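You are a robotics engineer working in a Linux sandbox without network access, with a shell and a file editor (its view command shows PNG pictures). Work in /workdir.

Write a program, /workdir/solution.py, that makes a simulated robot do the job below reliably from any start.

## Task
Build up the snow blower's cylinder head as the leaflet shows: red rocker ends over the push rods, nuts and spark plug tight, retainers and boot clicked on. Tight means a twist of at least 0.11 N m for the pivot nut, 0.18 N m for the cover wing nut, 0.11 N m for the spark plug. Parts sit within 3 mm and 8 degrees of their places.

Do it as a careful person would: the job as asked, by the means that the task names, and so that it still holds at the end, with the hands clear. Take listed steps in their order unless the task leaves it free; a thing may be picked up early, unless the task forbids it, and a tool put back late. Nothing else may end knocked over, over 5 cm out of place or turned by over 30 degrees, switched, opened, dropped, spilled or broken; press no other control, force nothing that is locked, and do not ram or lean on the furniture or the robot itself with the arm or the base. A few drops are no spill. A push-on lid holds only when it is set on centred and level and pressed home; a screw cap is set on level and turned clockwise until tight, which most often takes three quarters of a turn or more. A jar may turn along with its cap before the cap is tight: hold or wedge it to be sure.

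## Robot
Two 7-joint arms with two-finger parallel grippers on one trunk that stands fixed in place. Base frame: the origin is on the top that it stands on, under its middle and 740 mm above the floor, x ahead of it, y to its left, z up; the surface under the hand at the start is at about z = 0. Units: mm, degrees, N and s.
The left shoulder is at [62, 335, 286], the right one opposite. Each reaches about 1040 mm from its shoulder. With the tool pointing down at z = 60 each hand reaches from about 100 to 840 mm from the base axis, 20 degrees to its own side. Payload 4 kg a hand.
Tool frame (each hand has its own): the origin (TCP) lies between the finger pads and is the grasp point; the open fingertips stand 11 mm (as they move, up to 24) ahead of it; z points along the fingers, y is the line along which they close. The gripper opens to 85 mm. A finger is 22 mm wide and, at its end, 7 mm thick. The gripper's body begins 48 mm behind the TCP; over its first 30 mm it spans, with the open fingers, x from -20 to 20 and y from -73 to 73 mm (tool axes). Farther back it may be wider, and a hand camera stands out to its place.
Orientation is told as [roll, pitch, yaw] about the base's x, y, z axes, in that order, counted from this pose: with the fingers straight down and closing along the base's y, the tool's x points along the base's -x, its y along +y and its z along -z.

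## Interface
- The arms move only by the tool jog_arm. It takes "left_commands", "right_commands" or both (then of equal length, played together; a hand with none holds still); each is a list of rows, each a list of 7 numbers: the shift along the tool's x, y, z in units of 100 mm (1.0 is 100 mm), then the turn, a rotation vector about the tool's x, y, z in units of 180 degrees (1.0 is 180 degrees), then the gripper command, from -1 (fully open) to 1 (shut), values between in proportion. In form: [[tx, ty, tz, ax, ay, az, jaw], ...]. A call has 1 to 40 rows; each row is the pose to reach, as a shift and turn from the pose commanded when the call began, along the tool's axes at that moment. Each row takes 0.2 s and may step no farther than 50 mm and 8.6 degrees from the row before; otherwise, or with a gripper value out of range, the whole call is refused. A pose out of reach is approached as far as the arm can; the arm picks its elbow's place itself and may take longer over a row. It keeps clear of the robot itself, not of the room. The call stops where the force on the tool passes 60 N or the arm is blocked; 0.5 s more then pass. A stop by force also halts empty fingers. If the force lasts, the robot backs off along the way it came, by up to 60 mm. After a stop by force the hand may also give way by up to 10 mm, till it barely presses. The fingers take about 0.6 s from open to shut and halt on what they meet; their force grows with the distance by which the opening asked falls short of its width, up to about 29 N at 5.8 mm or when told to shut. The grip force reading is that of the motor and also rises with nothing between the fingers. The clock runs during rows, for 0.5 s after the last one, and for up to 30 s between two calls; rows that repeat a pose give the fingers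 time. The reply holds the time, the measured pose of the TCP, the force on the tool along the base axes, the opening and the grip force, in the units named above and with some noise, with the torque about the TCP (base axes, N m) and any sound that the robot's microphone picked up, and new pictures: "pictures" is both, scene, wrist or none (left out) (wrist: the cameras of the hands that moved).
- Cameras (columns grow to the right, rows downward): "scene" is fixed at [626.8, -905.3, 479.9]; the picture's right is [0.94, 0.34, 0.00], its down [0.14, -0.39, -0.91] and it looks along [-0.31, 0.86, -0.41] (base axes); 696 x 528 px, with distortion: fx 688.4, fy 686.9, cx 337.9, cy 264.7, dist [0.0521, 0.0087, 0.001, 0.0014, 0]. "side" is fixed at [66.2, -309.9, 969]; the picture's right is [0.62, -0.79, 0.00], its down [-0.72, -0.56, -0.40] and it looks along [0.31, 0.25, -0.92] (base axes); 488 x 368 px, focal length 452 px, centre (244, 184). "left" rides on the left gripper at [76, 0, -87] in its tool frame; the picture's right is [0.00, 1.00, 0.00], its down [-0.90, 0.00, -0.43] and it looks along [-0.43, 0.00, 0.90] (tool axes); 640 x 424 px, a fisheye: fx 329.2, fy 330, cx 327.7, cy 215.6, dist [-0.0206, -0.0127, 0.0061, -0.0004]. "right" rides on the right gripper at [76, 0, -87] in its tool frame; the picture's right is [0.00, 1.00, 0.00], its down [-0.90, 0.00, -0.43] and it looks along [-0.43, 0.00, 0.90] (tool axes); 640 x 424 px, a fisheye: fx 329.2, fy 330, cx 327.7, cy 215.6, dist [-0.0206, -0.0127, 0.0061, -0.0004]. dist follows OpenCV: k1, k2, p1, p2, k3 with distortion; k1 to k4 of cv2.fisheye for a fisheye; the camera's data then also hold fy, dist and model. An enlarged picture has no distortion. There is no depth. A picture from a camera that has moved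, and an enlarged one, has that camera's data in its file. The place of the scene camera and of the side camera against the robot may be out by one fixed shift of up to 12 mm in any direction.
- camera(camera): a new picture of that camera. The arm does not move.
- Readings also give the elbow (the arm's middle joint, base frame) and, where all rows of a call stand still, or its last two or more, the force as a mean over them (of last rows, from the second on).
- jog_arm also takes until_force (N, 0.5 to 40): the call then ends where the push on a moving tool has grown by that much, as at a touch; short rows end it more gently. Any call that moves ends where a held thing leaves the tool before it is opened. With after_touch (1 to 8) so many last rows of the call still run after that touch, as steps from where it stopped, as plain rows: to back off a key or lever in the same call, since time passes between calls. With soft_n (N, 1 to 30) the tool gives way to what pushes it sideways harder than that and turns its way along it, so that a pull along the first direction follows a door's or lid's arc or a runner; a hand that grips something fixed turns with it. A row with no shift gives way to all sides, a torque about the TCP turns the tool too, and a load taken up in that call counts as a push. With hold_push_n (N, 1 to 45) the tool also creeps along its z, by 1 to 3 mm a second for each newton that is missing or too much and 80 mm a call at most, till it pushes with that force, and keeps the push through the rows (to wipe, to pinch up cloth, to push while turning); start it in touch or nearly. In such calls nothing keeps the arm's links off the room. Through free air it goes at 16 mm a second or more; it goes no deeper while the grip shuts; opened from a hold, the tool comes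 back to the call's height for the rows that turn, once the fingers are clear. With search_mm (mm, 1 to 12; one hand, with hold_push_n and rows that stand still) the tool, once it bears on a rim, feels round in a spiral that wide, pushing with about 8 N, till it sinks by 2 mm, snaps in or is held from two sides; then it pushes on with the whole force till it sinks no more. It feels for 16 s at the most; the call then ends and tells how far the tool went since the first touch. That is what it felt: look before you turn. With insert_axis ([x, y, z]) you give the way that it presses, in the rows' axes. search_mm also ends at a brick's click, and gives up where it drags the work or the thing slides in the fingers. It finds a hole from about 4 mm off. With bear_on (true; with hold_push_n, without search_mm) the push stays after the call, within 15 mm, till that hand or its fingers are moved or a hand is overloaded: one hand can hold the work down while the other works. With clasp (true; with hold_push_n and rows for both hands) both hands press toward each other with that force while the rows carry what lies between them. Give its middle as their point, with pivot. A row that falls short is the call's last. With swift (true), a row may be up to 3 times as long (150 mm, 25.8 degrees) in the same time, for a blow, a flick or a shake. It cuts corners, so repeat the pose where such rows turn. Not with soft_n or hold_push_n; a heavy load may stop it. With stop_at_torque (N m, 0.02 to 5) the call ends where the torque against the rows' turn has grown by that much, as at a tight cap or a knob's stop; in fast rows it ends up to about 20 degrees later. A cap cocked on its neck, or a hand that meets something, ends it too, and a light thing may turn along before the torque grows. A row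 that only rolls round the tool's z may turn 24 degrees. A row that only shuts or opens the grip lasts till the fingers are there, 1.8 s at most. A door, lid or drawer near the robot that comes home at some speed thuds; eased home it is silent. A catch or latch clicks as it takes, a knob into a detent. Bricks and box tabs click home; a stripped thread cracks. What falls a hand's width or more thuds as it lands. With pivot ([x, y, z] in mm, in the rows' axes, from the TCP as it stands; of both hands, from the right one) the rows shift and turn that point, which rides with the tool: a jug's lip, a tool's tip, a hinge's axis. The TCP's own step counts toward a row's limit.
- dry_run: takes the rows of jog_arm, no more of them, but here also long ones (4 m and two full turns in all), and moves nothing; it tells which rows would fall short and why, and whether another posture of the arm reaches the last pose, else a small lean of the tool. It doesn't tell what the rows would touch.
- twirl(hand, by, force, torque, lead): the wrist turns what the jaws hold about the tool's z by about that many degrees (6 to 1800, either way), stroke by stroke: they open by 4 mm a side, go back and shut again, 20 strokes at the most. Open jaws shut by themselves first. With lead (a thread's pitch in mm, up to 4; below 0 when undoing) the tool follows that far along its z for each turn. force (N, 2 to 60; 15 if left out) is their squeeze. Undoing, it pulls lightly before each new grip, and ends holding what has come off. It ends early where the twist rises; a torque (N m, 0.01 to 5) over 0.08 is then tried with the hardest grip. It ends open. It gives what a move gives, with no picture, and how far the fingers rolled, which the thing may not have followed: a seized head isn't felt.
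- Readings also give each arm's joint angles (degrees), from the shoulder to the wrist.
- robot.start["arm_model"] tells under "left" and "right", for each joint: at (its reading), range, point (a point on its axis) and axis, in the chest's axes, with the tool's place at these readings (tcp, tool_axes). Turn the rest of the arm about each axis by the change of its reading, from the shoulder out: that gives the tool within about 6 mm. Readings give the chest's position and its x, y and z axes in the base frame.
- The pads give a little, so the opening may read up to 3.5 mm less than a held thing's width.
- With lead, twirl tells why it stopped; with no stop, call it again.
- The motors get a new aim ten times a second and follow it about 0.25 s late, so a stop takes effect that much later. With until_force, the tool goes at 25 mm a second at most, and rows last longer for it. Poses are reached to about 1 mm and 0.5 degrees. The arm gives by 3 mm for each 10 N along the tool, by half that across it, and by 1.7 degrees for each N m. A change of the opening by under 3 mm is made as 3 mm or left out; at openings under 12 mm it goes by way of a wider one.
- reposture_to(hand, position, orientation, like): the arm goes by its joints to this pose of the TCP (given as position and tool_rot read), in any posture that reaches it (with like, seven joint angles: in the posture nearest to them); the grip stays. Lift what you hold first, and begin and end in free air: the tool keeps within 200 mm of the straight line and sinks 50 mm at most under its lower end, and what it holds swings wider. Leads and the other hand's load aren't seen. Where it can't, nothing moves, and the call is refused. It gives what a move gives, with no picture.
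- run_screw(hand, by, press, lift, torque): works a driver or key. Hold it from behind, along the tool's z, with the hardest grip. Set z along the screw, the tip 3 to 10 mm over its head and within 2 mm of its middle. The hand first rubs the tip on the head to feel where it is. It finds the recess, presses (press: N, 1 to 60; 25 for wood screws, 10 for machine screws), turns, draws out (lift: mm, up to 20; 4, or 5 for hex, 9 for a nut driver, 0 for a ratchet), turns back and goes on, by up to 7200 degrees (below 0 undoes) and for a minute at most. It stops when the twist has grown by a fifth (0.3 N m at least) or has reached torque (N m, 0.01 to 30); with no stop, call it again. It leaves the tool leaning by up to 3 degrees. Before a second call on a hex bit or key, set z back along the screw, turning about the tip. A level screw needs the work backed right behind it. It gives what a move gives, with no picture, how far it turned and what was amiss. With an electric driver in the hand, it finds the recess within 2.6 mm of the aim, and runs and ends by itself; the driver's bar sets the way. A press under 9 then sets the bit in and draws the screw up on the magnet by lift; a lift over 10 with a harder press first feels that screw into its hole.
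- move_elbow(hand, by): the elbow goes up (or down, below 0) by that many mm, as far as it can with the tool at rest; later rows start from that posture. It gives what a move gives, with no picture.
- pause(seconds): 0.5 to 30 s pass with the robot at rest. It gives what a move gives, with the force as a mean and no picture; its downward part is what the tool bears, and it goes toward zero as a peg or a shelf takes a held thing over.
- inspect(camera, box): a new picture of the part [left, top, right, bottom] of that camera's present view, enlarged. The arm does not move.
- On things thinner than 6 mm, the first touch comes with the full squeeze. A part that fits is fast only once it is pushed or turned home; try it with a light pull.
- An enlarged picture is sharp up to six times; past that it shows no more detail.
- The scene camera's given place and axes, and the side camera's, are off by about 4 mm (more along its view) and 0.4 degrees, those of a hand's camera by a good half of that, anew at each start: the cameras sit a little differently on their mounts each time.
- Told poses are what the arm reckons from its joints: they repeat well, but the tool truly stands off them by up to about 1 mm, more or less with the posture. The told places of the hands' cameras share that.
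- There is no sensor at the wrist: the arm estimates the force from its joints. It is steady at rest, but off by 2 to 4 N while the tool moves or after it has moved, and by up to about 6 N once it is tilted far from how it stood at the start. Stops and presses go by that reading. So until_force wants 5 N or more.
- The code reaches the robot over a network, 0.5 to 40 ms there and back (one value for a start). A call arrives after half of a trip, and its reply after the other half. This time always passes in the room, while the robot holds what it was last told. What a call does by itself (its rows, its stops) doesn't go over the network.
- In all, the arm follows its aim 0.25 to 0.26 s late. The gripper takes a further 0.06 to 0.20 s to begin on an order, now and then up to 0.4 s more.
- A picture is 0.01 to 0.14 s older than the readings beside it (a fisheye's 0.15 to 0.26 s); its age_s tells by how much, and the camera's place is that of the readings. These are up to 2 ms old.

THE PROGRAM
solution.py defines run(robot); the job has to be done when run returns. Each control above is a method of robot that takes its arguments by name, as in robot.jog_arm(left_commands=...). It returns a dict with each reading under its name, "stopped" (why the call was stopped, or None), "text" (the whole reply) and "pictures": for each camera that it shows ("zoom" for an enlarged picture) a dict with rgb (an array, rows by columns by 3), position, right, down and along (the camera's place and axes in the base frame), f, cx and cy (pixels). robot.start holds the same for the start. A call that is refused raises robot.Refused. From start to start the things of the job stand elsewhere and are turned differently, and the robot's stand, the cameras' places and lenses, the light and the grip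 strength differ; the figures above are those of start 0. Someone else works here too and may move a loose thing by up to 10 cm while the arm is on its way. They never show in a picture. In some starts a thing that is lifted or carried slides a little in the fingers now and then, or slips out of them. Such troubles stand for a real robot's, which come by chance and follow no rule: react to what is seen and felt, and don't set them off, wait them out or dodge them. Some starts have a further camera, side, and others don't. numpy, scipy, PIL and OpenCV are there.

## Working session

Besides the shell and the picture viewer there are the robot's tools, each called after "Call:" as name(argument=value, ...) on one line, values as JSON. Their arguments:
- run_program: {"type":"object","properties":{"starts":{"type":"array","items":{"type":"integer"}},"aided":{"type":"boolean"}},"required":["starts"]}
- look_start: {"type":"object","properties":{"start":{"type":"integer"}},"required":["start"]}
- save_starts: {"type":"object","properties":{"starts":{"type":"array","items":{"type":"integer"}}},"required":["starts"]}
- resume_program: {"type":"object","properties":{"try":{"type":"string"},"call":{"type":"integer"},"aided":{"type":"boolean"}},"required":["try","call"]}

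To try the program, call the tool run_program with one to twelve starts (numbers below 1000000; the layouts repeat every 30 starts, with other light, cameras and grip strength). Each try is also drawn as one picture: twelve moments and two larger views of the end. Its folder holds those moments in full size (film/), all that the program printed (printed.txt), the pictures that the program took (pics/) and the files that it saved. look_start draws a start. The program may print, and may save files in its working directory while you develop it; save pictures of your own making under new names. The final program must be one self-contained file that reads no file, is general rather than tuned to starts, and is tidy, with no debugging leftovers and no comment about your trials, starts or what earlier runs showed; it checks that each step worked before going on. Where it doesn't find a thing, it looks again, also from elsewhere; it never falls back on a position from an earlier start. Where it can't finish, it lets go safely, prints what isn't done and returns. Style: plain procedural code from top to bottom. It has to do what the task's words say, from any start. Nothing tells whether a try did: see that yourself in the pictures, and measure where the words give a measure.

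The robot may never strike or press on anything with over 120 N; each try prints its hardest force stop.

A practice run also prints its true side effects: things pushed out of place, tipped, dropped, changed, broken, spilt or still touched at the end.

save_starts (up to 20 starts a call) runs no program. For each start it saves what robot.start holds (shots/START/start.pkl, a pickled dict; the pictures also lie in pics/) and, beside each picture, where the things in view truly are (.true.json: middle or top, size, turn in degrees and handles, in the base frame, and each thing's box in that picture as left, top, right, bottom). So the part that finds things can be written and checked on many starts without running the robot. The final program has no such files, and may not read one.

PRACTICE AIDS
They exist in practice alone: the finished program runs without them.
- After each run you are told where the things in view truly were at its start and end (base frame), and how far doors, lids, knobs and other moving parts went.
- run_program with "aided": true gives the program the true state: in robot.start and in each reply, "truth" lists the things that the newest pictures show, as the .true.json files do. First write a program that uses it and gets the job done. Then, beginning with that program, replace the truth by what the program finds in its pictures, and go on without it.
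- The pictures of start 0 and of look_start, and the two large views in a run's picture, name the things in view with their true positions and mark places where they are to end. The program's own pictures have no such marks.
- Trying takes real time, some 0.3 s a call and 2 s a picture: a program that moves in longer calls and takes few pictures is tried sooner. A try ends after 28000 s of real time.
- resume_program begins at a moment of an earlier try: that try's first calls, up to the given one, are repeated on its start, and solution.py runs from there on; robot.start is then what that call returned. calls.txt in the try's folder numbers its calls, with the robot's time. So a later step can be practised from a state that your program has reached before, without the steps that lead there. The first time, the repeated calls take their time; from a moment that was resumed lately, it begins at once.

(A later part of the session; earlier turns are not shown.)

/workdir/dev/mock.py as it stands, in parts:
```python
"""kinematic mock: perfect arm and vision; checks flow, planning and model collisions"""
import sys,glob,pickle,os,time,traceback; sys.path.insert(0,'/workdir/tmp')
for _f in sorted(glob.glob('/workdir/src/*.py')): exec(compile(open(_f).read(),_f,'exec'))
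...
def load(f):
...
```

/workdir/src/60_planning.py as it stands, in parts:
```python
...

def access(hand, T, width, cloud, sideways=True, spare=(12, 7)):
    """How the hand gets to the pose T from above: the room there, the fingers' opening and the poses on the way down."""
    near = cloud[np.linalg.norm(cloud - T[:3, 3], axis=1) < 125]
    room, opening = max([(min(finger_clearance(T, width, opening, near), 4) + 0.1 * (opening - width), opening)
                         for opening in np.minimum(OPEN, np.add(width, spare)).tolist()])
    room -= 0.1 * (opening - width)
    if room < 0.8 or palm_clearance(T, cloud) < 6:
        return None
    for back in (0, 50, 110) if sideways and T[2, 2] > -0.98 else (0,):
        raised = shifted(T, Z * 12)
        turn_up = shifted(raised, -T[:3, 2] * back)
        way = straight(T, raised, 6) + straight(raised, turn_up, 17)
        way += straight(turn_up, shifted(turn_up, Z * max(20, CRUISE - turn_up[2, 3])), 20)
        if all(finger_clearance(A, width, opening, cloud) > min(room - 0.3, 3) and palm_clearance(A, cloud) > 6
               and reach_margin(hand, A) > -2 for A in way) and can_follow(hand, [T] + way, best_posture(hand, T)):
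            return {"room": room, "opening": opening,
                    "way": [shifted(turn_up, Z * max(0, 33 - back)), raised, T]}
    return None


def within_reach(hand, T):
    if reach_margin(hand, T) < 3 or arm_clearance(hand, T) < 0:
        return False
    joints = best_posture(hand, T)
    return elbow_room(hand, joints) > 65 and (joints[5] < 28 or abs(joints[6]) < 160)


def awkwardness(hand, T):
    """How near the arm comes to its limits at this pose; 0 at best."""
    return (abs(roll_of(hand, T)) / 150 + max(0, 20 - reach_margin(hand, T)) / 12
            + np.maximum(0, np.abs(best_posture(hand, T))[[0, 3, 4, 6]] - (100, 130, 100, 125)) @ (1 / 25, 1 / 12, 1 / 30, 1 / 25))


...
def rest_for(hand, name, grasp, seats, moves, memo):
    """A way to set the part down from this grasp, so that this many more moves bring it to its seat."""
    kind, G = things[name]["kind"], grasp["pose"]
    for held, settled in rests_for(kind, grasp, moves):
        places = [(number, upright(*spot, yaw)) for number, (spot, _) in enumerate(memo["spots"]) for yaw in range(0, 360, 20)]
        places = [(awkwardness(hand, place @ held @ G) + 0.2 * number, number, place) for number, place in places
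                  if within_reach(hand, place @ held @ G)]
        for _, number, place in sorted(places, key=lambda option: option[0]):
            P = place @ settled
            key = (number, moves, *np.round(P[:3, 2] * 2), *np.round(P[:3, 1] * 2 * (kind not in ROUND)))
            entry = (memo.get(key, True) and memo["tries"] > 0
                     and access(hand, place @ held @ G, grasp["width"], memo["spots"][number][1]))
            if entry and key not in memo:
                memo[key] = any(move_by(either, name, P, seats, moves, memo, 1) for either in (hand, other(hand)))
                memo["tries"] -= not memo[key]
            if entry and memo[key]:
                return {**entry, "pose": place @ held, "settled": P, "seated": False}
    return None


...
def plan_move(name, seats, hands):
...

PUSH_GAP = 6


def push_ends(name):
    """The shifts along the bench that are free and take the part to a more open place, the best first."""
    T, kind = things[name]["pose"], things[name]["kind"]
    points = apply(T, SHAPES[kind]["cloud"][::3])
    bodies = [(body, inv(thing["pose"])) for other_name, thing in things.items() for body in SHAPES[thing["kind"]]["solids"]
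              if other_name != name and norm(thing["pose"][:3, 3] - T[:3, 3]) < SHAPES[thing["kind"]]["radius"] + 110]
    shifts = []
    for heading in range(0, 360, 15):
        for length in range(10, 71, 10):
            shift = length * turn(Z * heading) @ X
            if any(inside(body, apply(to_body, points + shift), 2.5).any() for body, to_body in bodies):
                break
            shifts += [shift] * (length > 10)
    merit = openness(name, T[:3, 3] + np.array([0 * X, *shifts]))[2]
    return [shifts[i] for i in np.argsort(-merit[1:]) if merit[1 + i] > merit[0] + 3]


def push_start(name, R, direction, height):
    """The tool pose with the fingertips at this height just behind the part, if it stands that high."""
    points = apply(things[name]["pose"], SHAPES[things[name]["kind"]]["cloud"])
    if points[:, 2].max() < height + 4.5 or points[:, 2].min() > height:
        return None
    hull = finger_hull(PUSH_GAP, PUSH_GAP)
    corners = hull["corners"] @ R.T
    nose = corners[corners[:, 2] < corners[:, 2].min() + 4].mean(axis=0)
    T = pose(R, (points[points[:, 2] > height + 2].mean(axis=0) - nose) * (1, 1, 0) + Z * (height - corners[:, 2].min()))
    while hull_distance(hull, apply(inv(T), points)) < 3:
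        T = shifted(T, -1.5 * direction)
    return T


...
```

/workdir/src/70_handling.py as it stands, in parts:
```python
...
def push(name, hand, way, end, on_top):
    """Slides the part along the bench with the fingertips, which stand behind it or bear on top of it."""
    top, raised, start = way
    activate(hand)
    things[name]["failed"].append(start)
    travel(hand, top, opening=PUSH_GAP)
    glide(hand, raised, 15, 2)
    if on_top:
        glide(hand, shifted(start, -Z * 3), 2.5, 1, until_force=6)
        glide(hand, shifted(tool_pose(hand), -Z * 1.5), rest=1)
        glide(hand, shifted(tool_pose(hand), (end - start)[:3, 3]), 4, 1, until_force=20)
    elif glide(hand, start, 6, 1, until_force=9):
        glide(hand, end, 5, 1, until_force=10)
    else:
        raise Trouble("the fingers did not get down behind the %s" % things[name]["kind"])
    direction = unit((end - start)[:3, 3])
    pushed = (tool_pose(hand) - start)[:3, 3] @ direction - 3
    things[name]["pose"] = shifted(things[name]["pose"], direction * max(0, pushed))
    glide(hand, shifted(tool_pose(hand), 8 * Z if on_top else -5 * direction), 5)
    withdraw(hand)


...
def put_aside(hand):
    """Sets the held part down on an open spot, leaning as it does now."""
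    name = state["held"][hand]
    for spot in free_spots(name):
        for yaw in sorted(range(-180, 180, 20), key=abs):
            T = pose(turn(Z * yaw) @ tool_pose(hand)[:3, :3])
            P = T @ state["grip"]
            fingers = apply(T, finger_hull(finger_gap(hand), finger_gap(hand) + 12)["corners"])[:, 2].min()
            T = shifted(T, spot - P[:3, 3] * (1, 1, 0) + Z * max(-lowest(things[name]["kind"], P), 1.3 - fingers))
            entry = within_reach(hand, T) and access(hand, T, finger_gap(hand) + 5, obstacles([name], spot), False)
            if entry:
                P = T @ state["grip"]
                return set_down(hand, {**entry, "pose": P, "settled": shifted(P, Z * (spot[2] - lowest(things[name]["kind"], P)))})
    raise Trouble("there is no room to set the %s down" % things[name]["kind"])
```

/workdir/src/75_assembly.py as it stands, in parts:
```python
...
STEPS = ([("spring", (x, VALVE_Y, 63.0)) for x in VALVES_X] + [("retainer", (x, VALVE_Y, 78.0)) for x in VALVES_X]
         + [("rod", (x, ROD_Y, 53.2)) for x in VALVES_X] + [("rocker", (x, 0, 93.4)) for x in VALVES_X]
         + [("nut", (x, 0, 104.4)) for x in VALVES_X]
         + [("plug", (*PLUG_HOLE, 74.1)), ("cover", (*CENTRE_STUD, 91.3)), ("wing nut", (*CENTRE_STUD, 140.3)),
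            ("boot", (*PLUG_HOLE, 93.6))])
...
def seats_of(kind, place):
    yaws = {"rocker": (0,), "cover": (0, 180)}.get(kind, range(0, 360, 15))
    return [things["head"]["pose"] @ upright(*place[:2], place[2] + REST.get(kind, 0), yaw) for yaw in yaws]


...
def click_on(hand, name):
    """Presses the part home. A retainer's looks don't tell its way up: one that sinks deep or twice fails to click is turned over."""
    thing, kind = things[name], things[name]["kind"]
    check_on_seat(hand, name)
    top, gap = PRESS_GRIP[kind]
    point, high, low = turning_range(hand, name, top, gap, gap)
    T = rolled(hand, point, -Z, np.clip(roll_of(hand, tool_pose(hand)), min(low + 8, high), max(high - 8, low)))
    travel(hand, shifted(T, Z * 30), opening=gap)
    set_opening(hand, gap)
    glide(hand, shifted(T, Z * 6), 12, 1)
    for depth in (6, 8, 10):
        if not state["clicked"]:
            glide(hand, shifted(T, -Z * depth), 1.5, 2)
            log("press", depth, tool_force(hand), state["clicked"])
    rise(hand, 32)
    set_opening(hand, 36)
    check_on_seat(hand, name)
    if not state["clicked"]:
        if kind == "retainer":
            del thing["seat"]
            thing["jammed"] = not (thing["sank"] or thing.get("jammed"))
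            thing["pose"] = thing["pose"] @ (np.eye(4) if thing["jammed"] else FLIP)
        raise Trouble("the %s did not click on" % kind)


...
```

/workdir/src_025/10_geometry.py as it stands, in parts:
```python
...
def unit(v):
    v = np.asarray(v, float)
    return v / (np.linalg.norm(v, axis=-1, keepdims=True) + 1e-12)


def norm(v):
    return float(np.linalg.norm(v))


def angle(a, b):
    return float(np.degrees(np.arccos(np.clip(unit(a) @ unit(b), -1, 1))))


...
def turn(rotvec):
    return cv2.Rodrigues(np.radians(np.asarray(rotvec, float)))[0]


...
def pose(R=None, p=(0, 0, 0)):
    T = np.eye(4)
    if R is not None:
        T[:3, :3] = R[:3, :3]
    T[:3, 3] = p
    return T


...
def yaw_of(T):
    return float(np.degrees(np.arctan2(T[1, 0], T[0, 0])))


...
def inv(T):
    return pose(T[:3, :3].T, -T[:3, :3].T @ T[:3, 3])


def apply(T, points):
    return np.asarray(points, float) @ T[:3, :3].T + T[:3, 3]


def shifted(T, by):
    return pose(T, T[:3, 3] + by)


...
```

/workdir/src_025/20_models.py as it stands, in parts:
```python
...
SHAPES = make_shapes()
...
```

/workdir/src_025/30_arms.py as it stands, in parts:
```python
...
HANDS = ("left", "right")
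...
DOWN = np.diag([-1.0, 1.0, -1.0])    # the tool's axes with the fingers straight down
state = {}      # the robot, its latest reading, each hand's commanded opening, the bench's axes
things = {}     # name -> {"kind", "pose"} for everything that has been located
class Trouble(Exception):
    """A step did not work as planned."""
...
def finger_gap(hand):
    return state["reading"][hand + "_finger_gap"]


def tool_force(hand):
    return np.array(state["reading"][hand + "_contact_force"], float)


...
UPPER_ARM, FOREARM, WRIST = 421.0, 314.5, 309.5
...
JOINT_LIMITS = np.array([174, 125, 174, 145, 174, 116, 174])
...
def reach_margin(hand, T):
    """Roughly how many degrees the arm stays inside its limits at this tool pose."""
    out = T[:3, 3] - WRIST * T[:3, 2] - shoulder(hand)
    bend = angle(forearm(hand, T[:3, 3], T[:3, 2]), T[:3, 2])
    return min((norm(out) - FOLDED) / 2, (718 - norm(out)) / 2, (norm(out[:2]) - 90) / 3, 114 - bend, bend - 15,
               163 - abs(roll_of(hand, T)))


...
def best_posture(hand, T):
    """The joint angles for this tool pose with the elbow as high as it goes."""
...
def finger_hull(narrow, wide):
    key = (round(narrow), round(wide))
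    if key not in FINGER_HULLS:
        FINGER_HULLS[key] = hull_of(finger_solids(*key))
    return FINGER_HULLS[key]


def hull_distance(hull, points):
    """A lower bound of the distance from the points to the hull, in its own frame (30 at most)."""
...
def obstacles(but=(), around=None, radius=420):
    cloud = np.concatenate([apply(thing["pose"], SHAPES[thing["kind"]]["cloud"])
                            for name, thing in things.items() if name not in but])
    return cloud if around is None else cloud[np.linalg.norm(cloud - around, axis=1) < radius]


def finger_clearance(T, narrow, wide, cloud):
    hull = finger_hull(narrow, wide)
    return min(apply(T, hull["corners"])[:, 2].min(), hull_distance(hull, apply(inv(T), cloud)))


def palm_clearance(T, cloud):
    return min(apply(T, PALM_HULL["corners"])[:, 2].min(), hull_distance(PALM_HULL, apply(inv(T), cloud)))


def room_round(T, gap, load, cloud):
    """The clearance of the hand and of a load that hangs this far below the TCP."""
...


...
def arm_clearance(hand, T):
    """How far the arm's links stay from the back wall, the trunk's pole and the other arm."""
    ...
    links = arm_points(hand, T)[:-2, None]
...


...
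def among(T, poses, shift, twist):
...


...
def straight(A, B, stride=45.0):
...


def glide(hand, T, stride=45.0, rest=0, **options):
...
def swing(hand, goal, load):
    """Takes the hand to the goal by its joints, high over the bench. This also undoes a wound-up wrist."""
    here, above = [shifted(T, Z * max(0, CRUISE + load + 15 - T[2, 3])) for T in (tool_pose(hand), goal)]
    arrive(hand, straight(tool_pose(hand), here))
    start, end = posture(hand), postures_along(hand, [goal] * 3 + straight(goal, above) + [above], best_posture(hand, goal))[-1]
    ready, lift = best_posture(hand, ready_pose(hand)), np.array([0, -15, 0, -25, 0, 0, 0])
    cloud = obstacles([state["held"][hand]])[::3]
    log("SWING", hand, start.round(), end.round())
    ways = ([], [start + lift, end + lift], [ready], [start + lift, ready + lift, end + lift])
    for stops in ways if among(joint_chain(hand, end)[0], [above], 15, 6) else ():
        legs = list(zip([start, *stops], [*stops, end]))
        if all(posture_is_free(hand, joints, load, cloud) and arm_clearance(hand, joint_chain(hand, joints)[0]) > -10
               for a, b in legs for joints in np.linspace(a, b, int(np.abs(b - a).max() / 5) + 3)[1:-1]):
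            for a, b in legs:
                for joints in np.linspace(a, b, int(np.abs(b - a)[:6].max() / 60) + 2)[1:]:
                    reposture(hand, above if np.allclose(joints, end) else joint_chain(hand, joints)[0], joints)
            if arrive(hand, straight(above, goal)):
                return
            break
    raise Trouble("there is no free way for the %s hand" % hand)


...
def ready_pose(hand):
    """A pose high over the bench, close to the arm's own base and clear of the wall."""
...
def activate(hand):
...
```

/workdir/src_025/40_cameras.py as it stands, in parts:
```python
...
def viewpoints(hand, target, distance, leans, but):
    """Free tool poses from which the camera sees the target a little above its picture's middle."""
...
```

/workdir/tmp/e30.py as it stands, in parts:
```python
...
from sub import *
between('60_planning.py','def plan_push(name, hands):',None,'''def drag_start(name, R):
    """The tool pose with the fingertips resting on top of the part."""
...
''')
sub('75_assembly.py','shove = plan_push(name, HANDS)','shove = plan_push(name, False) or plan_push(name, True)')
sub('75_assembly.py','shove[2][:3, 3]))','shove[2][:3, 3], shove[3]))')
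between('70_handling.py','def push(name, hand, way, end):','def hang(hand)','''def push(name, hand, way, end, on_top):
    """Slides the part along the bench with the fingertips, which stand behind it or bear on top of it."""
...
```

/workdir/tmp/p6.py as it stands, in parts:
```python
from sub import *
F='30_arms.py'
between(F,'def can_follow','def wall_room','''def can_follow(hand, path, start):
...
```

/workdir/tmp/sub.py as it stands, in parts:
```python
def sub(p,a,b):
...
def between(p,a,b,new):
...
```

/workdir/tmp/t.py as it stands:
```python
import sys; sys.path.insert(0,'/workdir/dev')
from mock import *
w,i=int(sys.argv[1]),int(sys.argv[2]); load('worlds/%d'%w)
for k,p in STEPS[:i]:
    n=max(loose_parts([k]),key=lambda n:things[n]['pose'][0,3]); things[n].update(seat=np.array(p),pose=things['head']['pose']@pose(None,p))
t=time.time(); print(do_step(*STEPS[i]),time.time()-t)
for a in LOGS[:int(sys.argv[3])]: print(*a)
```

```bash
cd /workdir; export OMP_NUM_THREADS=1; cat > tmp/wp3.py <<'E'
import sys; sys.path.insert(0,'/workdir/dev')
from mock import *
import collections, mock
w,name=sys.argv[1:3]; load('worlds/'+w); mock.PUSH_GAP=G=int(sys.argv[3])
middle = things[name]["pose"][:3, 3]
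others = obstacles([name], middle)
print('board',apply(inv(things['small board']['pose']),middle), yaw_of(things['small board']['pose']))
def ds(R,back):
    points = apply(things[name]["pose"], SHAPES[things[name]["kind"]]["cloud"])
    top=points[points[:, 2] > points[:, 2].max() - 1]
    corners = finger_hull(G,G)["corners"] @ R.T
    nose = corners[corners[:, 2] < corners[:, 2].min() + 1].mean(axis=0)
    c=top.mean(axis=0); far=top[np.argmin(top@R[:,2])]
    return pose(R, c+(far-c)*back - nose)
turns = [((yaw,tilt,spin),turn(Z * yaw) @ turn(Y * tilt) @ turn(Z * spin) @ DOWN) for tilt in (25, 35,45,55,62)
         for yaw in range(0, 360, 15) for spin in (range(0,360,45) if tilt else (0,))]
ends=push_ends(name)[:12]
for hand in HANDS:
  activate(hand)
  for back in (0.6,):
    c=collections.Counter(); ok=[]
    for k,R in turns:
        T=ds(R,back)
        r='reach' if reach_margin(hand,T)<3 else 'arm' if arm_clearance(hand,T)<0 else 'elbow' if not within_reach(hand,T) else 'palm' if palm_clearance(T,others)<6 else 'finger' if finger_clearance(T,G,G,others)<1.2 else 'way' if not access(hand,T,G,others,spare=(0,)) else 'ok'
        c[r]+=1
        if r in('ok','way'):
            why=''
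            for s in ends:
                e=shifted(T,s+3*unit(s))
                why+='r' if not within_reach(hand,e) else 'c' if not all(room_round(A,G,0,others)>1.2 and palm_clearance(A,others)>6 for A in straight(T,e,8)) else 'a' if not access(hand,e,G,others,spare=(0,)) else '*'
            ok.append((r,k,why,round(finger_clearance(T,G,G,others),1),round(palm_clearance(T,others))))
    print(hand,back,dict(c)); [print('  ',o) for o in ok[:20]]
E
cd dev; (python3 ../tmp/wp3.py 4 'spring 2' 0) > ../tmp/a.txt 2>&1 & (python3 ../tmp/wp3.py 13 'retainer 2' 0) > ../tmp/b.txt 2>&1; wait; cat ../tmp/a.txt ../tmp/b.txt
```

```text
board [  21.49 -111.96   11.44] -44.85526695260185
left 0.6 {'palm': 267, 'reach': 322, 'arm': 264, 'way': 10, 'finger': 51, 'elbow': 33, 'ok': 13}
   ('way', (0, 35, 0), '******c*c***', 3.7, 15)
   ('way', (0, 35, 180), '******ccc***', 3.7, 15)
   ('way', (345, 35, 0), '************', 3.4, 13)
   ('way', (345, 35, 180), '**cc***c**c*', 3.4, 13)
   ('way', (15, 45, 135), 'cccccccccccc', 1.8, 10)
   ('ok', (15, 45, 180), 'cccccccccccc', 4.0, 14)
   ('way', (30, 45, 135), 'ccccccccccc*', 2.8, 9)
   ('way', (30, 45, 180), 'ccc*c*ccc*cc', 3.0, 7)
   ('ok', (330, 45, 45), '*cccc*ccc*c*', 2.0, 16)
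   ('ok', (330, 45, 225), 'cccccccccccc', 2.0, 9)
   ('way', (345, 45, 45), 'c*cc*cccccc*', 1.5, 17)
   ('way', (345, 45, 225), 'ccccccccccc*', 1.5, 15)
   ('ok', (0, 55, 45), 'cccccccccccc', 4.4, 12)
   ('ok', (0, 55, 90), 'cccccccccccc', 5.0, 14)
   ('way', (0, 55, 225), 'cccccccccccc', 4.4, 7)
   ('ok', (0, 55, 315), 'ccccccrccccc', 3.7, 7)
   ('ok', (15, 55, 45), 'cccccccccccc', 5.4, 9)
   ('ok', (15, 55, 90), 'ccccccccccc*', 4.2, 16)
   ('ok', (15, 55, 270), 'cccc*cccccc*', 4.2, 13)
   ('ok', (15, 55, 315), 'rrrrrrrrrrrr', 4.9, 19)
right 0.6 {'palm': 325, 'reach': 343, 'arm': 203, 'way': 15, 'finger': 41, 'elbow': 21, 'ok': 12}
   ('way', (0, 35, 0), 'rrrrrrrrrrrr', 3.7, 15)
   ('way', (0, 35, 180), '******ccc***', 3.7, 15)
   ('way', (345, 35, 180), '**cc***c**c*', 3.4, 13)
   ('way', (15, 45, 135), 'cccccccccccc', 1.8, 10)
   ('ok', (15, 45, 180), 'cccccccccccc', 4.0, 14)
   ('way', (15, 45, 315), 'cccc**c*c***', 1.8, 17)
   ('way', (30, 45, 135), 'ccccccccccc*', 2.8, 9)
   ('way', (30, 45, 180), 'ccc*c*ccc*cc', 3.0, 7)
   ('way', (30, 45, 315), '******ccc***', 2.8, 16)
   ('way', (45, 45, 135), '**cc**ccccc*', 1.7, 11)
   ('way', (45, 45, 315), '******c*c***', 1.7, 11)
   ('ok', (330, 45, 225), 'crccccrcrccc', 2.0, 9)
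   ('way', (345, 45, 225), 'ccccccccccc*', 1.5, 15)
   ('ok', (0, 55, 45), 'cccccccccccc', 4.4, 12)
   ('ok', (0, 55, 90), 'cccccccccccc', 5.0, 14)
   ('way', (0, 55, 225), 'cccccccccccc', 4.4, 7)
   ('ok', (0, 55, 315), 'cccccccccccc', 3.7, 7)
   ('ok', (15, 55, 45), 'cccccccccccc', 5.4, 9)
   ('ok', (15, 55, 90), 'ccccccccccc*', 4.2, 16)
   ('ok', (15, 55, 270), 'cccc*cccccc*', 4.2, 13)
board [ -88.3  -107.13    4.49] -45.00968182999506
left 0.6 {'palm': 300, 'reach': 389, 'finger': 23, 'elbow': 25, 'arm': 195, 'ok': 26, 'way': 2}
   ('ok', (150, 35, 90), '*******r****', 2.3, 8)
   ('ok', (135, 45, 90), '*******rr***', 1.7, 23)
   ('ok', (135, 45, 135), '*******rr***', 3.0, 25)
   ('ok', (135, 45, 180), '*******r****', 4.0, 24)
   ('ok', (135, 45, 225), '*******r****', 3.2, 30)
   ('ok', (135, 45, 270), '*******rr***', 1.7, 15)
   ('ok', (135, 45, 315), '*******rr***', 3.0, 24)
   ('way', (150, 45, 90), '*******c****', 2.3, 9)
   ('ok', (150, 45, 135), '************', 2.7, 16)
   ('ok', (150, 45, 180), '************', 3.7, 18)
   ('way', (150, 45, 225), '************', 2.5, 24)
   ('ok', (150, 45, 315), '************', 2.7, 20)
   ('ok', (165, 45, 135), '************', 1.8, 10)
   ('ok', (165, 45, 315), '************', 1.8, 17)
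   ('ok', (135, 55, 90), '************', 4.0, 28)
   ('ok', (135, 55, 135), '************', 4.9, 23)
   ('ok', (135, 55, 180), '************', 5.5, 9)
   ('ok', (135, 55, 225), '************', 5.5, 23)
   ('ok', (135, 55, 270), '************', 4.0, 24)
   ('ok', (135, 55, 315), '************', 4.9, 23)
right 0.6 {'palm': 309, 'reach': 258, 'finger': 59, 'way': 7, 'ok': 22, 'arm': 284, 'elbow': 21}
   ('way', (60, 25, 0), 'rrrcrr*rrc*r', 2.0, 8)
   ('way', (60, 25, 180), 'rrrcrr*rrc*r', 2.0, 17)
   ('way', (75, 25, 180), 'rrrcrr*rrc*r', 2.0, 8)
   ('ok', (90, 25, 90), 'rrrrcrrrrrrr', 2.2, 18)
   ('way', (90, 25, 180), 'rrrr*rrrrrrr', 3.0, 19)
   ('ok', (90, 25, 270), 'rrrrcrrrrrrr', 2.2, 18)
   ('ok', (45, 35, 0), 'rrrrrrrrrrrr', 1.6, 19)
   ('way', (45, 35, 45), 'rrrrrrrrrrrr', 1.4, 21)
   ('ok', (45, 35, 90), 'rrrrrrrrrrrr', 2.7, 19)
   ('ok', (45, 35, 135), 'rrrrrrrrrrrr', 3.9, 15)
   ('way', (45, 35, 225), 'rrrrrrrrrrrr', 1.4, 21)
   ('ok', (45, 35, 270), 'rrrrrrrrrrrr', 2.7, 19)
   ('ok', (45, 35, 315), 'rrrrrrrrrrrr', 3.9, 25)
   ('ok', (30, 45, 0), 'ccc*cc*cc**c', 2.2, 16)
   ('ok', (45, 45, 45), 'rrrrrrrrrrrr', 2.5, 16)
   ('ok', (45, 45, 90), 'rrrrrrrrrrrr', 2.7, 15)
   ('ok', (45, 45, 225), 'rrrrrrrrrrrr', 2.5, 11)
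   ('ok', (45, 45, 270), 'rrrrrrrrrrrr', 2.7, 15)
   ('ok', (45, 45, 315), 'rrrrrrrrrrrr', 2.2, 19)
   ('ok', (150, 55, 0), 'aaraaaaraaaa', 4.9, 24)
```

```bash
cd /workdir; export OMP_NUM_THREADS=1; cat src/40_cameras.py; grep -l "^PUSH" runs/*/log.txt | head -20
```

```text
# --------------------------------------------------------------------------------------
# Pictures. A view is an enlarged, undistorted picture of a hand camera with that camera's pose.
# --------------------------------------------------------------------------------------

CAMERA = pose(np.column_stack([Y, unit([-0.9026, 0, -0.4305]), unit([-0.4305, 0, 0.9026])]), (76, 0, -87))
PROBES = np.array([(0, 0, 0), (9, 0, 0), (-9, 0, 0), (0, 9, 0), (0, -9, 0)])


def mount(hand):
    """The camera's pose on the hand, with the correction found by calibration."""
    return CAMERA @ nudged(np.eye(4), state["mount"][hand])


def fisheye_pixels(hand, rays):
    lens = state["lens"][hand]
    off_axis = np.hypot(rays[:, 0], rays[:, 1]) + 1e-9
    theta = np.arctan2(off_axis, rays[:, 2])
    bent = theta * np.polyval([*lens["dist"][::-1], 1], theta ** 2)
    return rays[:, :2] * (bent / off_axis)[:, None] * (lens["f"], lens["fy"]) + (lens["cx"], lens["cy"])


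def snap(hand, target, radius):
    """A view of the ball of this radius round the target."""
    middle = apply(inv(tool_pose(hand) @ mount(hand)), target)
    u, v = fisheye_pixels(hand, middle[None])[0]
    half = max(36, state["lens"][hand]["f"] * np.arctan(radius / norm(middle)))
    height, width = state["lens"][hand]["rgb"].shape[:2]
    u, v = np.clip(u, 0, width), np.clip(v, 0, height)
    box = [int(max(0, u - half)), int(max(0, v - half)), int(min(width, u + half)), int(min(height, v + half))]
    picture = control("inspect", camera=hand, box=box)["pictures"]["zoom"]
    return make_view(picture, hand, tool_pose(hand), finger_gap(hand))


def make_view(picture, hand, tool, gap):
    return aligned({"hand": hand, "tool": tool, "gap": gap, "f": picture["f"], "rgb": picture["rgb"],
                    "centre": np.array([picture["cx"], picture["cy"]]),
                    "smooth": cv2.GaussianBlur(picture["rgb"].astype(np.float32), (0, 0), 0.8)})


def aligned(view, slack=np.zeros(6)):
    """The view with its camera's pose as the latest calibration has it."""
    return {**view, "pose": view["tool"] @ mount(view["hand"]) @ nudged(np.eye(4), slack)}


def pixels(view, points):
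    local = apply(inv(view["pose"]), points)
    return local[..., :2] / np.maximum(local[..., 2:], 1) * view["f"] + view["centre"]


def eye_of(view):
    return view["pose"][:3, 3]


def sight_is_clear(eye, target, but=()):
    for name, thing in things.items():
        if name not in but and thing["kind"] in ("head", "cover", "trunk", "leaflet", "arm base"):
            to_thing = inv(thing["pose"])
            if hidden_by(SHAPES[thing["kind"]]["solids"], apply(to_thing, target + PROBES), apply(to_thing, eye)).any():
                return False
    return True


def viewpoints(hand, target, distance, leans, but):
    """Free tool poses from which the camera sees the target a little above its picture's middle."""
    cloud = obstacles(but=[state["held"][hand]], around=target, radius=distance + 300)[::3]
    sight = CAMERA[:3, :3] @ unit([0, -0.14, 1])
    found = []
    for lean in leans:
        for yaw in range(0, 360, 20):
            R = turn(Z * yaw) @ turn(Y * lean) @ DOWN
            eye = target - distance * R @ sight
            T = pose(R, eye - R @ CAMERA[:3, 3])
            before_trunk = min(T[0, 3], T[0, 3] - WRIST * T[0, 2]) > 30
            if (before_trunk and reach_margin(hand, T) > 8 and pose_is_free(hand, T, cloud, margin=18)
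                    and sight_is_clear(eye, target, but) and not among(T, state["shunned"], 40, 25)):
                found.append(T)
    return found


def effort(hand, T):
    """About how many seconds the hand needs to get there."""
    now = tool_pose(hand)
    return max(norm(T[:3, 3] - now[:3, 3]) / 220, abs(roll_of(hand, T) - roll_of(hand, now)) / 42)


def sight_from(T, target):
    return target - apply(T, CAMERA[:3, 3])


def widest_angle(sights):
    return max([angle(a, b) for a in sights for b in sights], default=0)


def pick_viewpoints(hand, target, candidates, count, apart, seen_from=()):
    """Viewpoints that are near at hand and whose lines of sight lie about this many degrees apart."""
    chosen, sights = [], [target - eye for eye in seen_from]
    while candidates and len(chosen) < count:
        best = min(candidates, key=lambda T: effort(hand, T)
                   + 0.5 * sum(max(0, apart - angle(sight_from(T, target), s)) for s in sights))
        candidates = [T for T in candidates if T is not best]
        chosen.append(best)
        sights.append(sight_from(best, target))
    return chosen


def look_at(hand, target, radius, distance, count=2, but=(), seen_from=()):
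    """Views of the ball round the target from up to this many sides."""
    candidates = []
    for leans in ((-12, 0, 14, 28), (-38, -26, 48)) if distance < 350 else ((0, 14, 28, 40),):
        candidates += viewpoints(hand, target, distance, leans, but)
        chosen = pick_viewpoints(hand, target, candidates, count, 38 if distance < 350 else 25, seen_from)
        if widest_angle([sight_from(T, target) for T in chosen] + [target - eye for eye in seen_from]) > 28:
            break
    chosen.sort(key=lambda T: roll_of(hand, T))
    if chosen and effort(hand, chosen[-1]) < effort(hand, chosen[0]):
        chosen.reverse()
    views = []
    for T in chosen:
        try:
            travel(hand, T, opening=OPEN)
            views.append(snap(hand, target, radius))
        except (Trouble, state["robot"].Refused) as error:
            log("SHUNNED", error, T[:3, 3])
            state["shunned"].append(T)
    return views
runs/010_start16/log.txt
runs/010_start9/log.txt
runs/016_start25/log.txt
runs/016_start7/log.txt
runs/023_start65/log.txt
runs/023_start71/log.txt
runs/023_start72/log.txt
runs/025_start125/log.txt
runs/025_start132/log.txt
```

```bash
cd /workdir; export OMP_NUM_THREADS=1; grep -H "^PUSH" runs/02[345]*/log.txt | cut -c1-220 | uniq | head -12; cat > tmp/e31.py <<'E'
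import sys; sys.path.insert(0,'/workdir/tmp')
from sub import *
sub('60_planning.py','''PUSH_GAP = 6


def push_ends''','''
def push_ends''')
between('60_planning.py','def push_start(name, R, direction, height):',None,'''def push_starts(name, R, direction, on_top):
    """Tool poses with the shut fingertips just behind the part, or else resting on top of it."""
    points = apply(things[name]["pose"], SHAPES[things[name]["kind"]]["cloud"])
    hull = finger_hull(0, 0)
    corners = hull["corners"] @ R.T
    nose = corners[corners[:, 2] < corners[:, 2].min() + (1 if on_top else 4)].mean(axis=0)
    if on_top:
        top = points[points[:, 2] > points[:, 2].max() - 1]
        return [pose(R, 0.4 * top.mean(axis=0) + 0.6 * top[np.argmin(top @ R[:, 2])] - nose)]
    starts, across = [], np.cross(Z, direction)
    square = max(abs(R[:, 0] @ direction), abs(R[:, 1] @ direction), R[:, 2] @ direction + 0.3) > 0.9
    for height in (2.5, 7, 14.3):
        for aside in (0, 7) if square and points[:, 2].min() < height < points[:, 2].max() - 4.5 else ():
            behind = points[points[:, 2] > height + 2].mean(axis=0) - aside * across * np.sign(R[:, 2] @ across)
            T = pose(R, (behind - nose) * (1, 1, 0) + Z * (height - corners[:, 2].min()))
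            while hull_distance(hull, apply(inv(T), points)) < 3:
                T = shifted(T, -1.5 * direction)
            starts.append(T)
    return starts


def plan_push(name, on_top):
    """A push with the fingertips, as the hand, its way to the start and its pose at the end."""
    middle = things[name]["pose"][:3, 3]
    others = obstacles([name], middle)
    cloud = others if on_top else obstacles((), middle)
    turns = [turn(Z * yaw) @ turn(Y * tilt) @ turn(Z * spin) @ DOWN for tilt in (0, 25, 35, 45)
             for yaw in range(0, 360, 15) for spin in (range(0, 360, 45 if on_top else 90) if tilt else (0,))]
    stances = [(hand, R, awkwardness(hand, T) + angle(R[:, 2], -Z) / 25) for hand in HANDS for R in turns
               for T in [pose(R, middle - R[:, 2] * 25)] if within_reach(hand, T) and palm_clearance(T, others) > -10]
    entries = {}
    for shift in push_ends(name):
        direction = unit(shift)
        heading = tuple(direction.round(2))
        for i in np.argsort([cost - 3 * min(0, R[:, 2] @ direction) for _, R, cost in stances]):
            hand, R, _ = stances[i]
            if (heading, i) not in entries:
                entries[heading, i] = [access(hand, T, 0, cloud, spare=(0,), lift=5) for T in push_starts(name, R, direction, on_top)
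                                       if within_reach(hand, T) and not among(T, things[name]["failed"], 12, 20)]
            for way in [entry["way"] for entry in entries[heading, i] if entry]:
                end = shifted(way[-1], shift + 3 * direction)
                if (within_reach(hand, end) and access(hand, end, 0, others, spare=(0,))
                        and all(room_round(T, 0, 0, others) > 1.2 and palm_clearance(T, others) > 6
                                for T in straight(way[-1], end, 8))):
                    return hand, way, end, on_top
    return None
''')
sub('60_planning.py','spare=(12, 7)):','spare=(12, 7), lift=12):')
sub('60_planning.py','raised = shifted(T, Z * 12)','raised = shifted(T, Z * lift)')
sub('70_handling.py','opening=PUSH_GAP','opening=0')
E
python3 tmp/e31.py; cd dev; (timeout 500 python3 ../tmp/t.py 4 1 12 > ../tmp/a.txt 2>&1 &  timeout 500 python3 ../tmp/t.py 13 3 12 > ../tmp/b.txt 2>&1; wait); cut -c1-250 ../tmp/a.txt ../tmp/b.txt
```

```text
runs/023_start65/log.txt:PUSH rod 1 None
runs/023_start71/log.txt:PUSH rod 1 None
runs/023_start71/log.txt:PUSH rod 1 ('left', array([ -0.61,  -0.5 ,   0.61, 274.36,  -0.35,   0.87,   0.35, -54.66,  -0.71,   0.  ,  -0.71,  39.36]), array([297.36, -54.66,  39.36]))
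runs/023_start71/log.txt:PUSH rod 1 ('right', array([  0.5 ,   0.78,   0.37, 324.57,   0.87,  -0.45,  -0.21, -37.12,   0.  ,   0.42,  -0.91,  40.88]), array([308.07, -65.7 ,  40.88]))
runs/023_start71/log.txt:PUSH rod 1 None
runs/023_start72/log.txt:PUSH retainer 2 None
runs/025_start125/log.txt:PUSH retainer 2 None
runs/025_start132/log.txt:PUSH retainer 2 ('right', array([ 0.91, -0.  , -0.42, 92.67, -0.  , -1.  ,  0.  , 24.62, -0.42,  0.  , -0.91, 41.1 ]), array([ 92.67, -48.38,  41.1 ]))
None 13.710579633712769
reposture right [ 12.  23. -48. 122. -16.  49.  82.] [ 50.  16.   0. 123. -34.  57. 103.]
examine spring 2 0.8 (array([ 66.73, -12.76,  10.03]), array([ 0.71,  0.7 , -0.  ]))
PLAN spring 2 None
PUSH spring 2 ('right', array([ 0.82, -0.  , -0.57, 78.85, -0.  , -1.  ,  0.  , 15.87, -0.57,  0.  , -0.82, 40.45]), array([ 78.85, -57.13,  40.45]), False)
examine spring 2 0.8 (array([ 66.73, -82.76,  10.03]), array([ 0.71,  0.7 , -0.  ]))
PLAN spring 2 ('left', 2, array([ 0.  ,  1.  ,  0.  ,  0.  , -0.38,  0.  , -0.92, 19.71, -0.92,  0.  ,  0.38, -8.17]), np.float64(3.0), np.float64(2.0))
reposture right [59. -7. 79. 97.  8. 80. -7.] [-26.   1.   0.  95.   1.  80.   0.]
standoff 0.6 [ 0.  0.  0. -0. -0. -0.]
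gap 20 20
reposture left [ 109.   44.   29.  104.   53.   22. -111.] [  90.   42.    0.  103.   76.   38. -127.]
in hand 0.6 [-0.  0.  0. -0. -0. -0.]
examine spring 2 0.8 (array([ 274.97, -300.41,   10.5 ]), array([ 0.,  0., -1.]))
no retainer was found 10.926528215408325
reposture right [ 53.  36. -38.  91.   3.  77. 112.] [ 76.  30.   0.  92. -15.  79. 131.]
reposture right [ 30. -17.  34.  79.  35.  82. -18.] [-28. -12.   0.  78.  12.  74.  -0.]
examine retainer 2 0.8 (array([-7.32, 68.12,  4.49]), array([ 0., -0.,  1.]))
PLAN retainer 2 None
PUSH retainer 2 ('right', array([ 0.5 , -0.71, -0.5 ,  2.06, -0.87, -0.41, -0.29, 73.46,  0.  ,  0.57, -0.82, 32.8 ]), array([-34.44, 136.68,  32.8 ]), True)
examine retainer 2 0 True
forget retainer 2 [-42.32 128.74   4.49]
TROUBLE the retainer is not where it was seen
TROUBLE no retainer was found
TROUBLE no retainer was found
TROUBLE no retainer was found
TROUBLE no retainer was found
```

```bash
cd /workdir; export OMP_NUM_THREADS=1; cat > tmp/wp4.py <<'E'
import sys; sys.path.insert(0,'/workdir/dev')
from mock import *
w,name,step=sys.argv[1:4]; load('worlds/'+w)
P=things[name]['pose']; kind,place=STEPS[int(step)]; size=SHAPES[kind]['radius']
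for s in [np.zeros(3)]+push_ends(name)[:30]:
    things[name]['pose']=shifted(P,s); m=things[name]['pose'][:3,3]; out=[]
    for hand in HANDS:
        activate(hand)
        out.append([len(viewpoints(hand,m,180+size,l,[name])) for l in ((-12, 0, 14, 28), (-38, -26, 48))])
    t=time.time(); pl=plan_move(name,seats_of(kind,place),HANDS)
    print(round(np.degrees(np.arctan2(s[1],s[0]))),round(norm(s)),m.round(),out,pl and (pl['hand'],pl['moves']),round(time.time()-t,1),flush=True)
E
cd dev; timeout 550 python3 ../tmp/wp4.py 13 'retainer 2' 3
```

```text
0 0 [-7. 68.  4.] [[0, 0], [1, 0]] None 4.0
120 70 [-42. 129.   4.] [[0, 0], [0, 0]] ('left', 2) 2.1
135 70 [-57. 118.   4.] [[0, 0], [0, 0]] ('left', 2) 1.5
105 70 [-25. 136.   4.] [[0, 0], [2, 0]] ('left', 2) 2.0
150 70 [-68. 103.   4.] [[0, 0], [0, 0]] ('left', 1) 0.8
120 60 [-37. 120.   4.] [[0, 0], [0, 0]] ('left', 2) 2.2
135 60 [-50. 111.   4.] [[0, 0], [0, 0]] ('left', 2) 1.6
165 70 [-75.  86.   4.] [[0, 0], [0, 0]] ('left', 1) 1.3
90 70 [ -7. 138.   4.] [[0, 0], [5, 2]] ('right', 1) 0.8
105 60 [-23. 126.   4.] [[0, 0], [2, 0]] ('right', 2) 3.6
150 60 [-59.  98.   4.] [[0, 0], [0, 0]] ('left', 1) 0.8
165 60 [-65.  84.   4.] [[0, 0], [0, 0]] ('left', 1) 1.7
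135 50 [-43. 103.   4.] [[0, 0], [0, 0]] ('left', 1) 0.8
120 50 [-32. 111.   4.] [[0, 0], [0, 0]] ('left', 2) 2.1
165 50 [-56.  81.   4.] [[0, 0], [0, 0]] ('right', 2) 3.4
90 60 [ -7. 128.   4.] [[0, 1], [4, 2]] ('right', 1) 0.8
150 50 [-51.  93.   4.] [[0, 0], [0, 0]] ('left', 1) 1.5
105 50 [-20. 116.   4.] [[0, 0], [1, 0]] ('right', 2) 3.4
150 40 [-42.  88.   4.] [[0, 0], [0, 0]] ('left', 1) 0.8
165 40 [-46.  78.   4.] [[0, 0], [0, 0]] ('right', 2) 2.9
135 40 [-36.  96.   4.] [[0, 0], [0, 0]] ('left', 1) 1.6
120 40 [-27. 103.   4.] [[0, 0], [1, 0]] ('left', 2) 2.1
180 60 [-67.  68.   4.] [[0, 0], [0, 0]] ('right', 2) 2.7
180 70 [-77.  68.   4.] [[0, 0], [0, 0]] ('left', 1) 0.8
90 50 [ -7. 118.   4.] [[0, 0], [2, 1]] ('right', 1) 0.8
150 30 [-33.  83.   4.] [[0, 0], [0, 0]] ('left', 1) 0.5
180 50 [-57.  68.   4.] [[0, 0], [0, 0]] ('right', 2) 1.9
105 40 [-18. 107.   4.] [[0, 0], [1, 0]] ('right', 2) 4.3
165 30 [-36.  76.   4.] [[0, 0], [0, 0]] ('left', 2) 1.7
135 30 [-29.  89.   4.] [[0, 0], [0, 0]] ('left', 1) 1.0
150 20 [-25.  78.   4.] [[0, 0], [0, 0]] ('right', 2) 3.1
```

```bash
cd /workdir; export OMP_NUM_THREADS=1; cat > tmp/e32.py <<'E'
import sys; sys.path.insert(0,'/workdir/tmp')
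from sub import *
sub('40_cameras.py','''            before_trunk = min(T[0, 3], T[0, 3] - WRIST * T[0, 2]) > 30
''','''            before_trunk = min(T[0, 3], T[0, 3] - WRIST * T[0, 2]) > (min(30, 2 * target[0] - 30) if distance < 350 else 30)
''')
E
python3 tmp/e32.py; cd dev; sed -i 's/\[:30\]/[:14]/' ../tmp/wp4.py; timeout 550 python3 ../tmp/wp4.py 13 'retainer 2' 3;  timeout 500 python3 ../tmp/t.py 13 3 22 | cut -c1-250
```

```text
0 0 [-7. 68.  4.] [[0, 0], [1, 1]] None 4.1
120 70 [-42. 129.   4.] [[8, 0], [14, 4]] ('left', 2) 2.0
135 70 [-57. 118.   4.] [[13, 0], [9, 3]] ('left', 2) 1.4
105 70 [-25. 136.   4.] [[2, 1], [21, 5]] ('left', 2) 1.8
150 70 [-68. 103.   4.] [[4, 0], [5, 3]] ('left', 1) 0.7
120 60 [-37. 120.   4.] [[8, 0], [14, 2]] ('left', 2) 2.1
135 60 [-50. 111.   4.] [[6, 0], [7, 2]] ('left', 2) 1.5
165 70 [-75.  86.   4.] [[2, 0], [2, 2]] ('left', 1) 1.3
90 70 [ -7. 138.   4.] [[1, 1], [27, 5]] ('right', 1) 0.8
105 60 [-23. 126.   4.] [[4, 0], [20, 4]] ('right', 2) 3.3
150 60 [-59.  98.   4.] [[1, 0], [3, 1]] ('left', 1) 0.8
165 60 [-65.  84.   4.] [[1, 0], [2, 1]] ('left', 1) 1.6
135 50 [-43. 103.   4.] [[2, 0], [6, 2]] ('left', 1) 0.9
120 50 [-32. 111.   4.] [[3, 0], [10, 2]] ('left', 2) 2.1
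165 50 [-56.  81.   4.] [[0, 0], [3, 1]] ('right', 2) 3.1
None 27.118924140930176
reposture right [ 82.  50. -35.  76.  21.  88. -18.] [100.  45.   0.  77.   0.  84.   0.]
reposture right [ 61.  44. -37.  79.   4.  81. 118.] [ 81.  39.   0.  80. -17.  83. 137.]
examine retainer 2 0.8 (array([-7.32, 68.12,  4.49]), array([ 0., -0.,  1.]))
PLAN retainer 2 None
PUSH retainer 2 ('right', array([ 0.5 , -0.71, -0.5 ,  2.06, -0.87, -0.41, -0.29, 73.46,  0.  ,  0.57, -0.82, 32.8 ]), array([-34.44, 136.68,  32.8 ]), True)
reposture right [ 74.  22.  60.  97. -15.  87. -72.] [ 31.  16.   0.  95.  -0.  84. -92.]
reposture right [ 79.  44. -33.  90.  19.  59. -61.] [ 99.  39.   0.  91.  -7.  57. -40.]
examine retainer 2 0.8 (array([-42.32, 128.74,   4.49]), array([ 0., -0.,  1.]))
PLAN retainer 2 ('right', 2, array([-0.7 ,  0.71,  0.09, -2.1 ,  0.7 ,  0.71, -0.09,  2.1 , -0.13,  0.  , -0.99, 22.56]), np.float64(1.6), np.float64(1.3))
standoff 0.6 [0. 0. 0. 0. 0. 0.]
gap 22 22
reposture right [ 21.  24.  51. 118. -21.  56.  17.] [-17.  18.   0. 117.  -1.  52.  -7.]
in hand 0.6 [-0.  0.  0. -0. -0. -0.]
examine retainer 2 0.8 (array([ 360.  , -416.33,    3.9 ]), array([-0., -0.,  1.]))
PLAN retainer 2 ('right', 1, array([-0.87,  0.5 ,  0.  ,  0.  ,  0.5 ,  0.87,  0.  ,  0.  ,  0.  ,  0.  , -1.  , 22.76]), np.float64(2.4), 4.0)
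standoff 0.6 [0. 0. 0. 0. 0. 0.]
gap 22 22
head 0.6 [0. 0. 0. 0. 0. 0.]
in hand 0.6 [ 0.  0.  0. -0. -0. -0.]
head 0.6 [0. 0. 0. 0. 0. 0.]
line up 5.0 0.0
landed -2.5
```

```bash
cd /workdir; export OMP_NUM_THREADS=1; cat > tmp/e33.py <<'E'
import sys; sys.path.insert(0,'/workdir/tmp')
from sub import *
sub('30_arms.py','''    ready, lift = best_posture(hand, ready_pose(hand)), np.array([0, -15, 0, -25, 0, 0, 0])
''','''    ready = best_posture(hand, ready_pose(hand))
    high = [joints - (0, 15, 0, np.clip(joints[3] - 20, 0, 25), 0, 0, 0) for joints in (start, ready, end)]
''')
sub('30_arms.py','''    ways = ([], [start + lift, end + lift], [ready], [start + lift, ready + lift, end + lift])
    for stops in ways if among''','''    for stops in ([], high[::2], [ready], high) if among''')
sub('30_arms.py','''            break
    raise Trouble("there is no free way''','''            break
    state["shunned"].append(goal)
    raise Trouble("there is no free way''')
sub('60_planning.py','''def awkwardness(hand, T):''','''def is_easy(hand, T):
    """Whether the hand can come down to this pose from high above, well inside its joints' ranges."""
    return (within_reach(hand, T) and not among(T, state["shunned"], 60, 20)
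            and all((np.abs(best_posture(hand, shifted(T, Z * lift))) < JOINT_LIMITS - 6).all() for lift in (0, 110, 220)))


def awkwardness(hand, T):''')
sub('60_planning.py','''                  if within_reach(hand, place @ held @ G)]''','''                  if is_easy(hand, place @ held @ G)]''')
sub('70_handling.py','entry = within_reach(hand, T) and access(hand, T, finger_gap(hand) + 5','entry = is_easy(hand, T) and access(hand, T, finger_gap(hand) + 5')
sub('75_assembly.py','''        if not state["clicked"]:
            glide(hand, shifted(T, -Z * depth), 1.5, 2)''','''        if not state["clicked"] and (depth == 6 or tool_force(hand)[2] < 28):
            glide(hand, shifted(T, -Z * depth), 1.5, 2)''')
E
python3 tmp/e33.py; grep -h "^press" runs/025*/log.txt | awk '{print $2, $(NF-1), $NF}' | sort | uniq -c | sort -k2,2n -k4 | awk '{printf "%s:%s/%s  ", $2,$3,$4}'; echo; grep -n -B3 -A3 "^press 10" runs/025_start128/log.txt | cut -c1-260 | head -30; ls runs/025_start126 | grep cp_; grep -h CHECKPOINT runs/025_start126/log.txt | tr '\n' ' '; grep -h "=====STEP" runs/025_start126/log.txt | tr '\n' ' '
```

```text
6:10.1]/False  6:10.2]/False  6:10.9]/False  6:11.1]/False  6:11.2]/False  6:11.3]/False  6:14.7]/False  6:15.1]/False  6:15.4]/False  6:15.5]/False  6:15.7]/False  6:16.1]/False  6:16.9]/False  6:6.5]/False  6:8.1]/False  6:10.8]/False  6:13.8]/False  6:]/False  6:11.5]/True  6:14.8]/True  6:15.3]/True  6:15.4]/True  6:15.8]/True  6:16.1]/True  6:16.2]/True  6:16.6]/True  6:16.9]/True  6:17.2]/True  6:17.4]/True  6:19.8]/True  6:16.3]/True  6:17.1]/True  8:22.8]/False  8:24.4]/False  8:33.2]/False  8:17.5]/True  8:19.2]/True  8:19.3]/True  8:20.6]/True  8:21.7]/True  8:22.2]/True  8:25.1]/True  8:29.5]/True  8:29.7]/True  8:30.2]/True  8:30.5]/True  8:30.7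]/True  8:32.3]/True  8:32.6]/True  8:34.2]/True  8:34.3]/True  8:36.3]/True  8:]/True  10:37.3]/False  10:4.2]/False  10:40.6]/False  
229-#112 jog_arm right {'right_commands': 7} t 192.6 p [288.3, -65.7, 105.8] r [-0.2, 0.0, -168.3] F [-5.7, -3.5, 33.2] T [-0.3, 0.13, 0.04] g 8.8 0.1 q [77, 26, 37, 122, -25, 39, -11] 
230-press 8 [-5.7 -3.5 33.2] False
231-#113 jog_arm right {'right_commands': 9} t 194.8 p [288.5, -65.5, 105.9] r [-0.1, -0.1, -168.3] F [-0.8, -0.7, 4.2] T [-0.31, -0.15, -0.08] g 8.8 0.1 q [76, 26, 37, 122, -25, 39, -11] ['stopped in row 9 (right hand): the force on the tool passed its limit 
232:press 10 [-0.8 -0.7  4.2] False
233-#114 jog_arm right {'right_commands': 3} t 195.9 p [288.9, -65.7, 138.4] r [-0.3, 0.1, -168.3] F [-0.8, -0.3, 0.2] T [-0.19, -0.11, -0.01] g 8.8 0.1 q [79, 22, 40, 120, -20, 44, -15] 
234-#115 jog_arm right {'right_commands': 1} t 197.2 p [288.9, -65.8, 138.2] r [-0.3, 0.0, -168.3] F [-0.5, -0.4, 0.1] T [-0.14, -0.06, 0.01] g 36.0 0.2 q [79, 22, 40, 120, -20, 44, -15] 
235-#116 inspect -> v040 2 retainer
cp_0.pkl
cp_1.pkl
cp_10.pkl
cp_11.pkl
cp_12.pkl
cp_13.pkl
cp_2.pkl
cp_3.pkl
cp_4.pkl
cp_5.pkl
cp_6.pkl
cp_7.pkl
cp_8.pkl
cp_9.pkl
CHECKPOINT 0 40 CHECKPOINT 1 93 CHECKPOINT 2 121 CHECKPOINT 3 176 CHECKPOINT 4 228 CHECKPOINT 5 254 CHECKPOINT 6 277 CHECKPOINT 7 300 CHECKPOINT 8 323 CHECKPOINT 9 455 CHECKPOINT 10 786 CHECKPOINT 11 907 CHECKPOINT 12 932 CHECKPOINT 13 1028 =====STEP 0 spring t 96.7 real 192 =====STEP 1 spring t 205.7 real 366 =====STEP 2 retainer t 252.4 real 444 =====STEP 3 retainer t 360.2 real 644 =====STEP 4 rod t 446.6 real 774 =====STEP 5 rod t 521.5 real 1022 =====STEP 6 rocker t 554.4 real 1089 =====STEP 7 rocker t 587.6 real 1164 =====STEP 8 nut t 619.1 real 1222 =====STEP 9 nut t 857.3 real 1683 =====STEP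 10 plug t 1409.1 real 2637 =====STEP 11 cover t 1665.8 real 3010 =====STEP 12 wing nut t 1704.6 real 3070 =====STEP 13 boot t 1915.2 real 3565 
```

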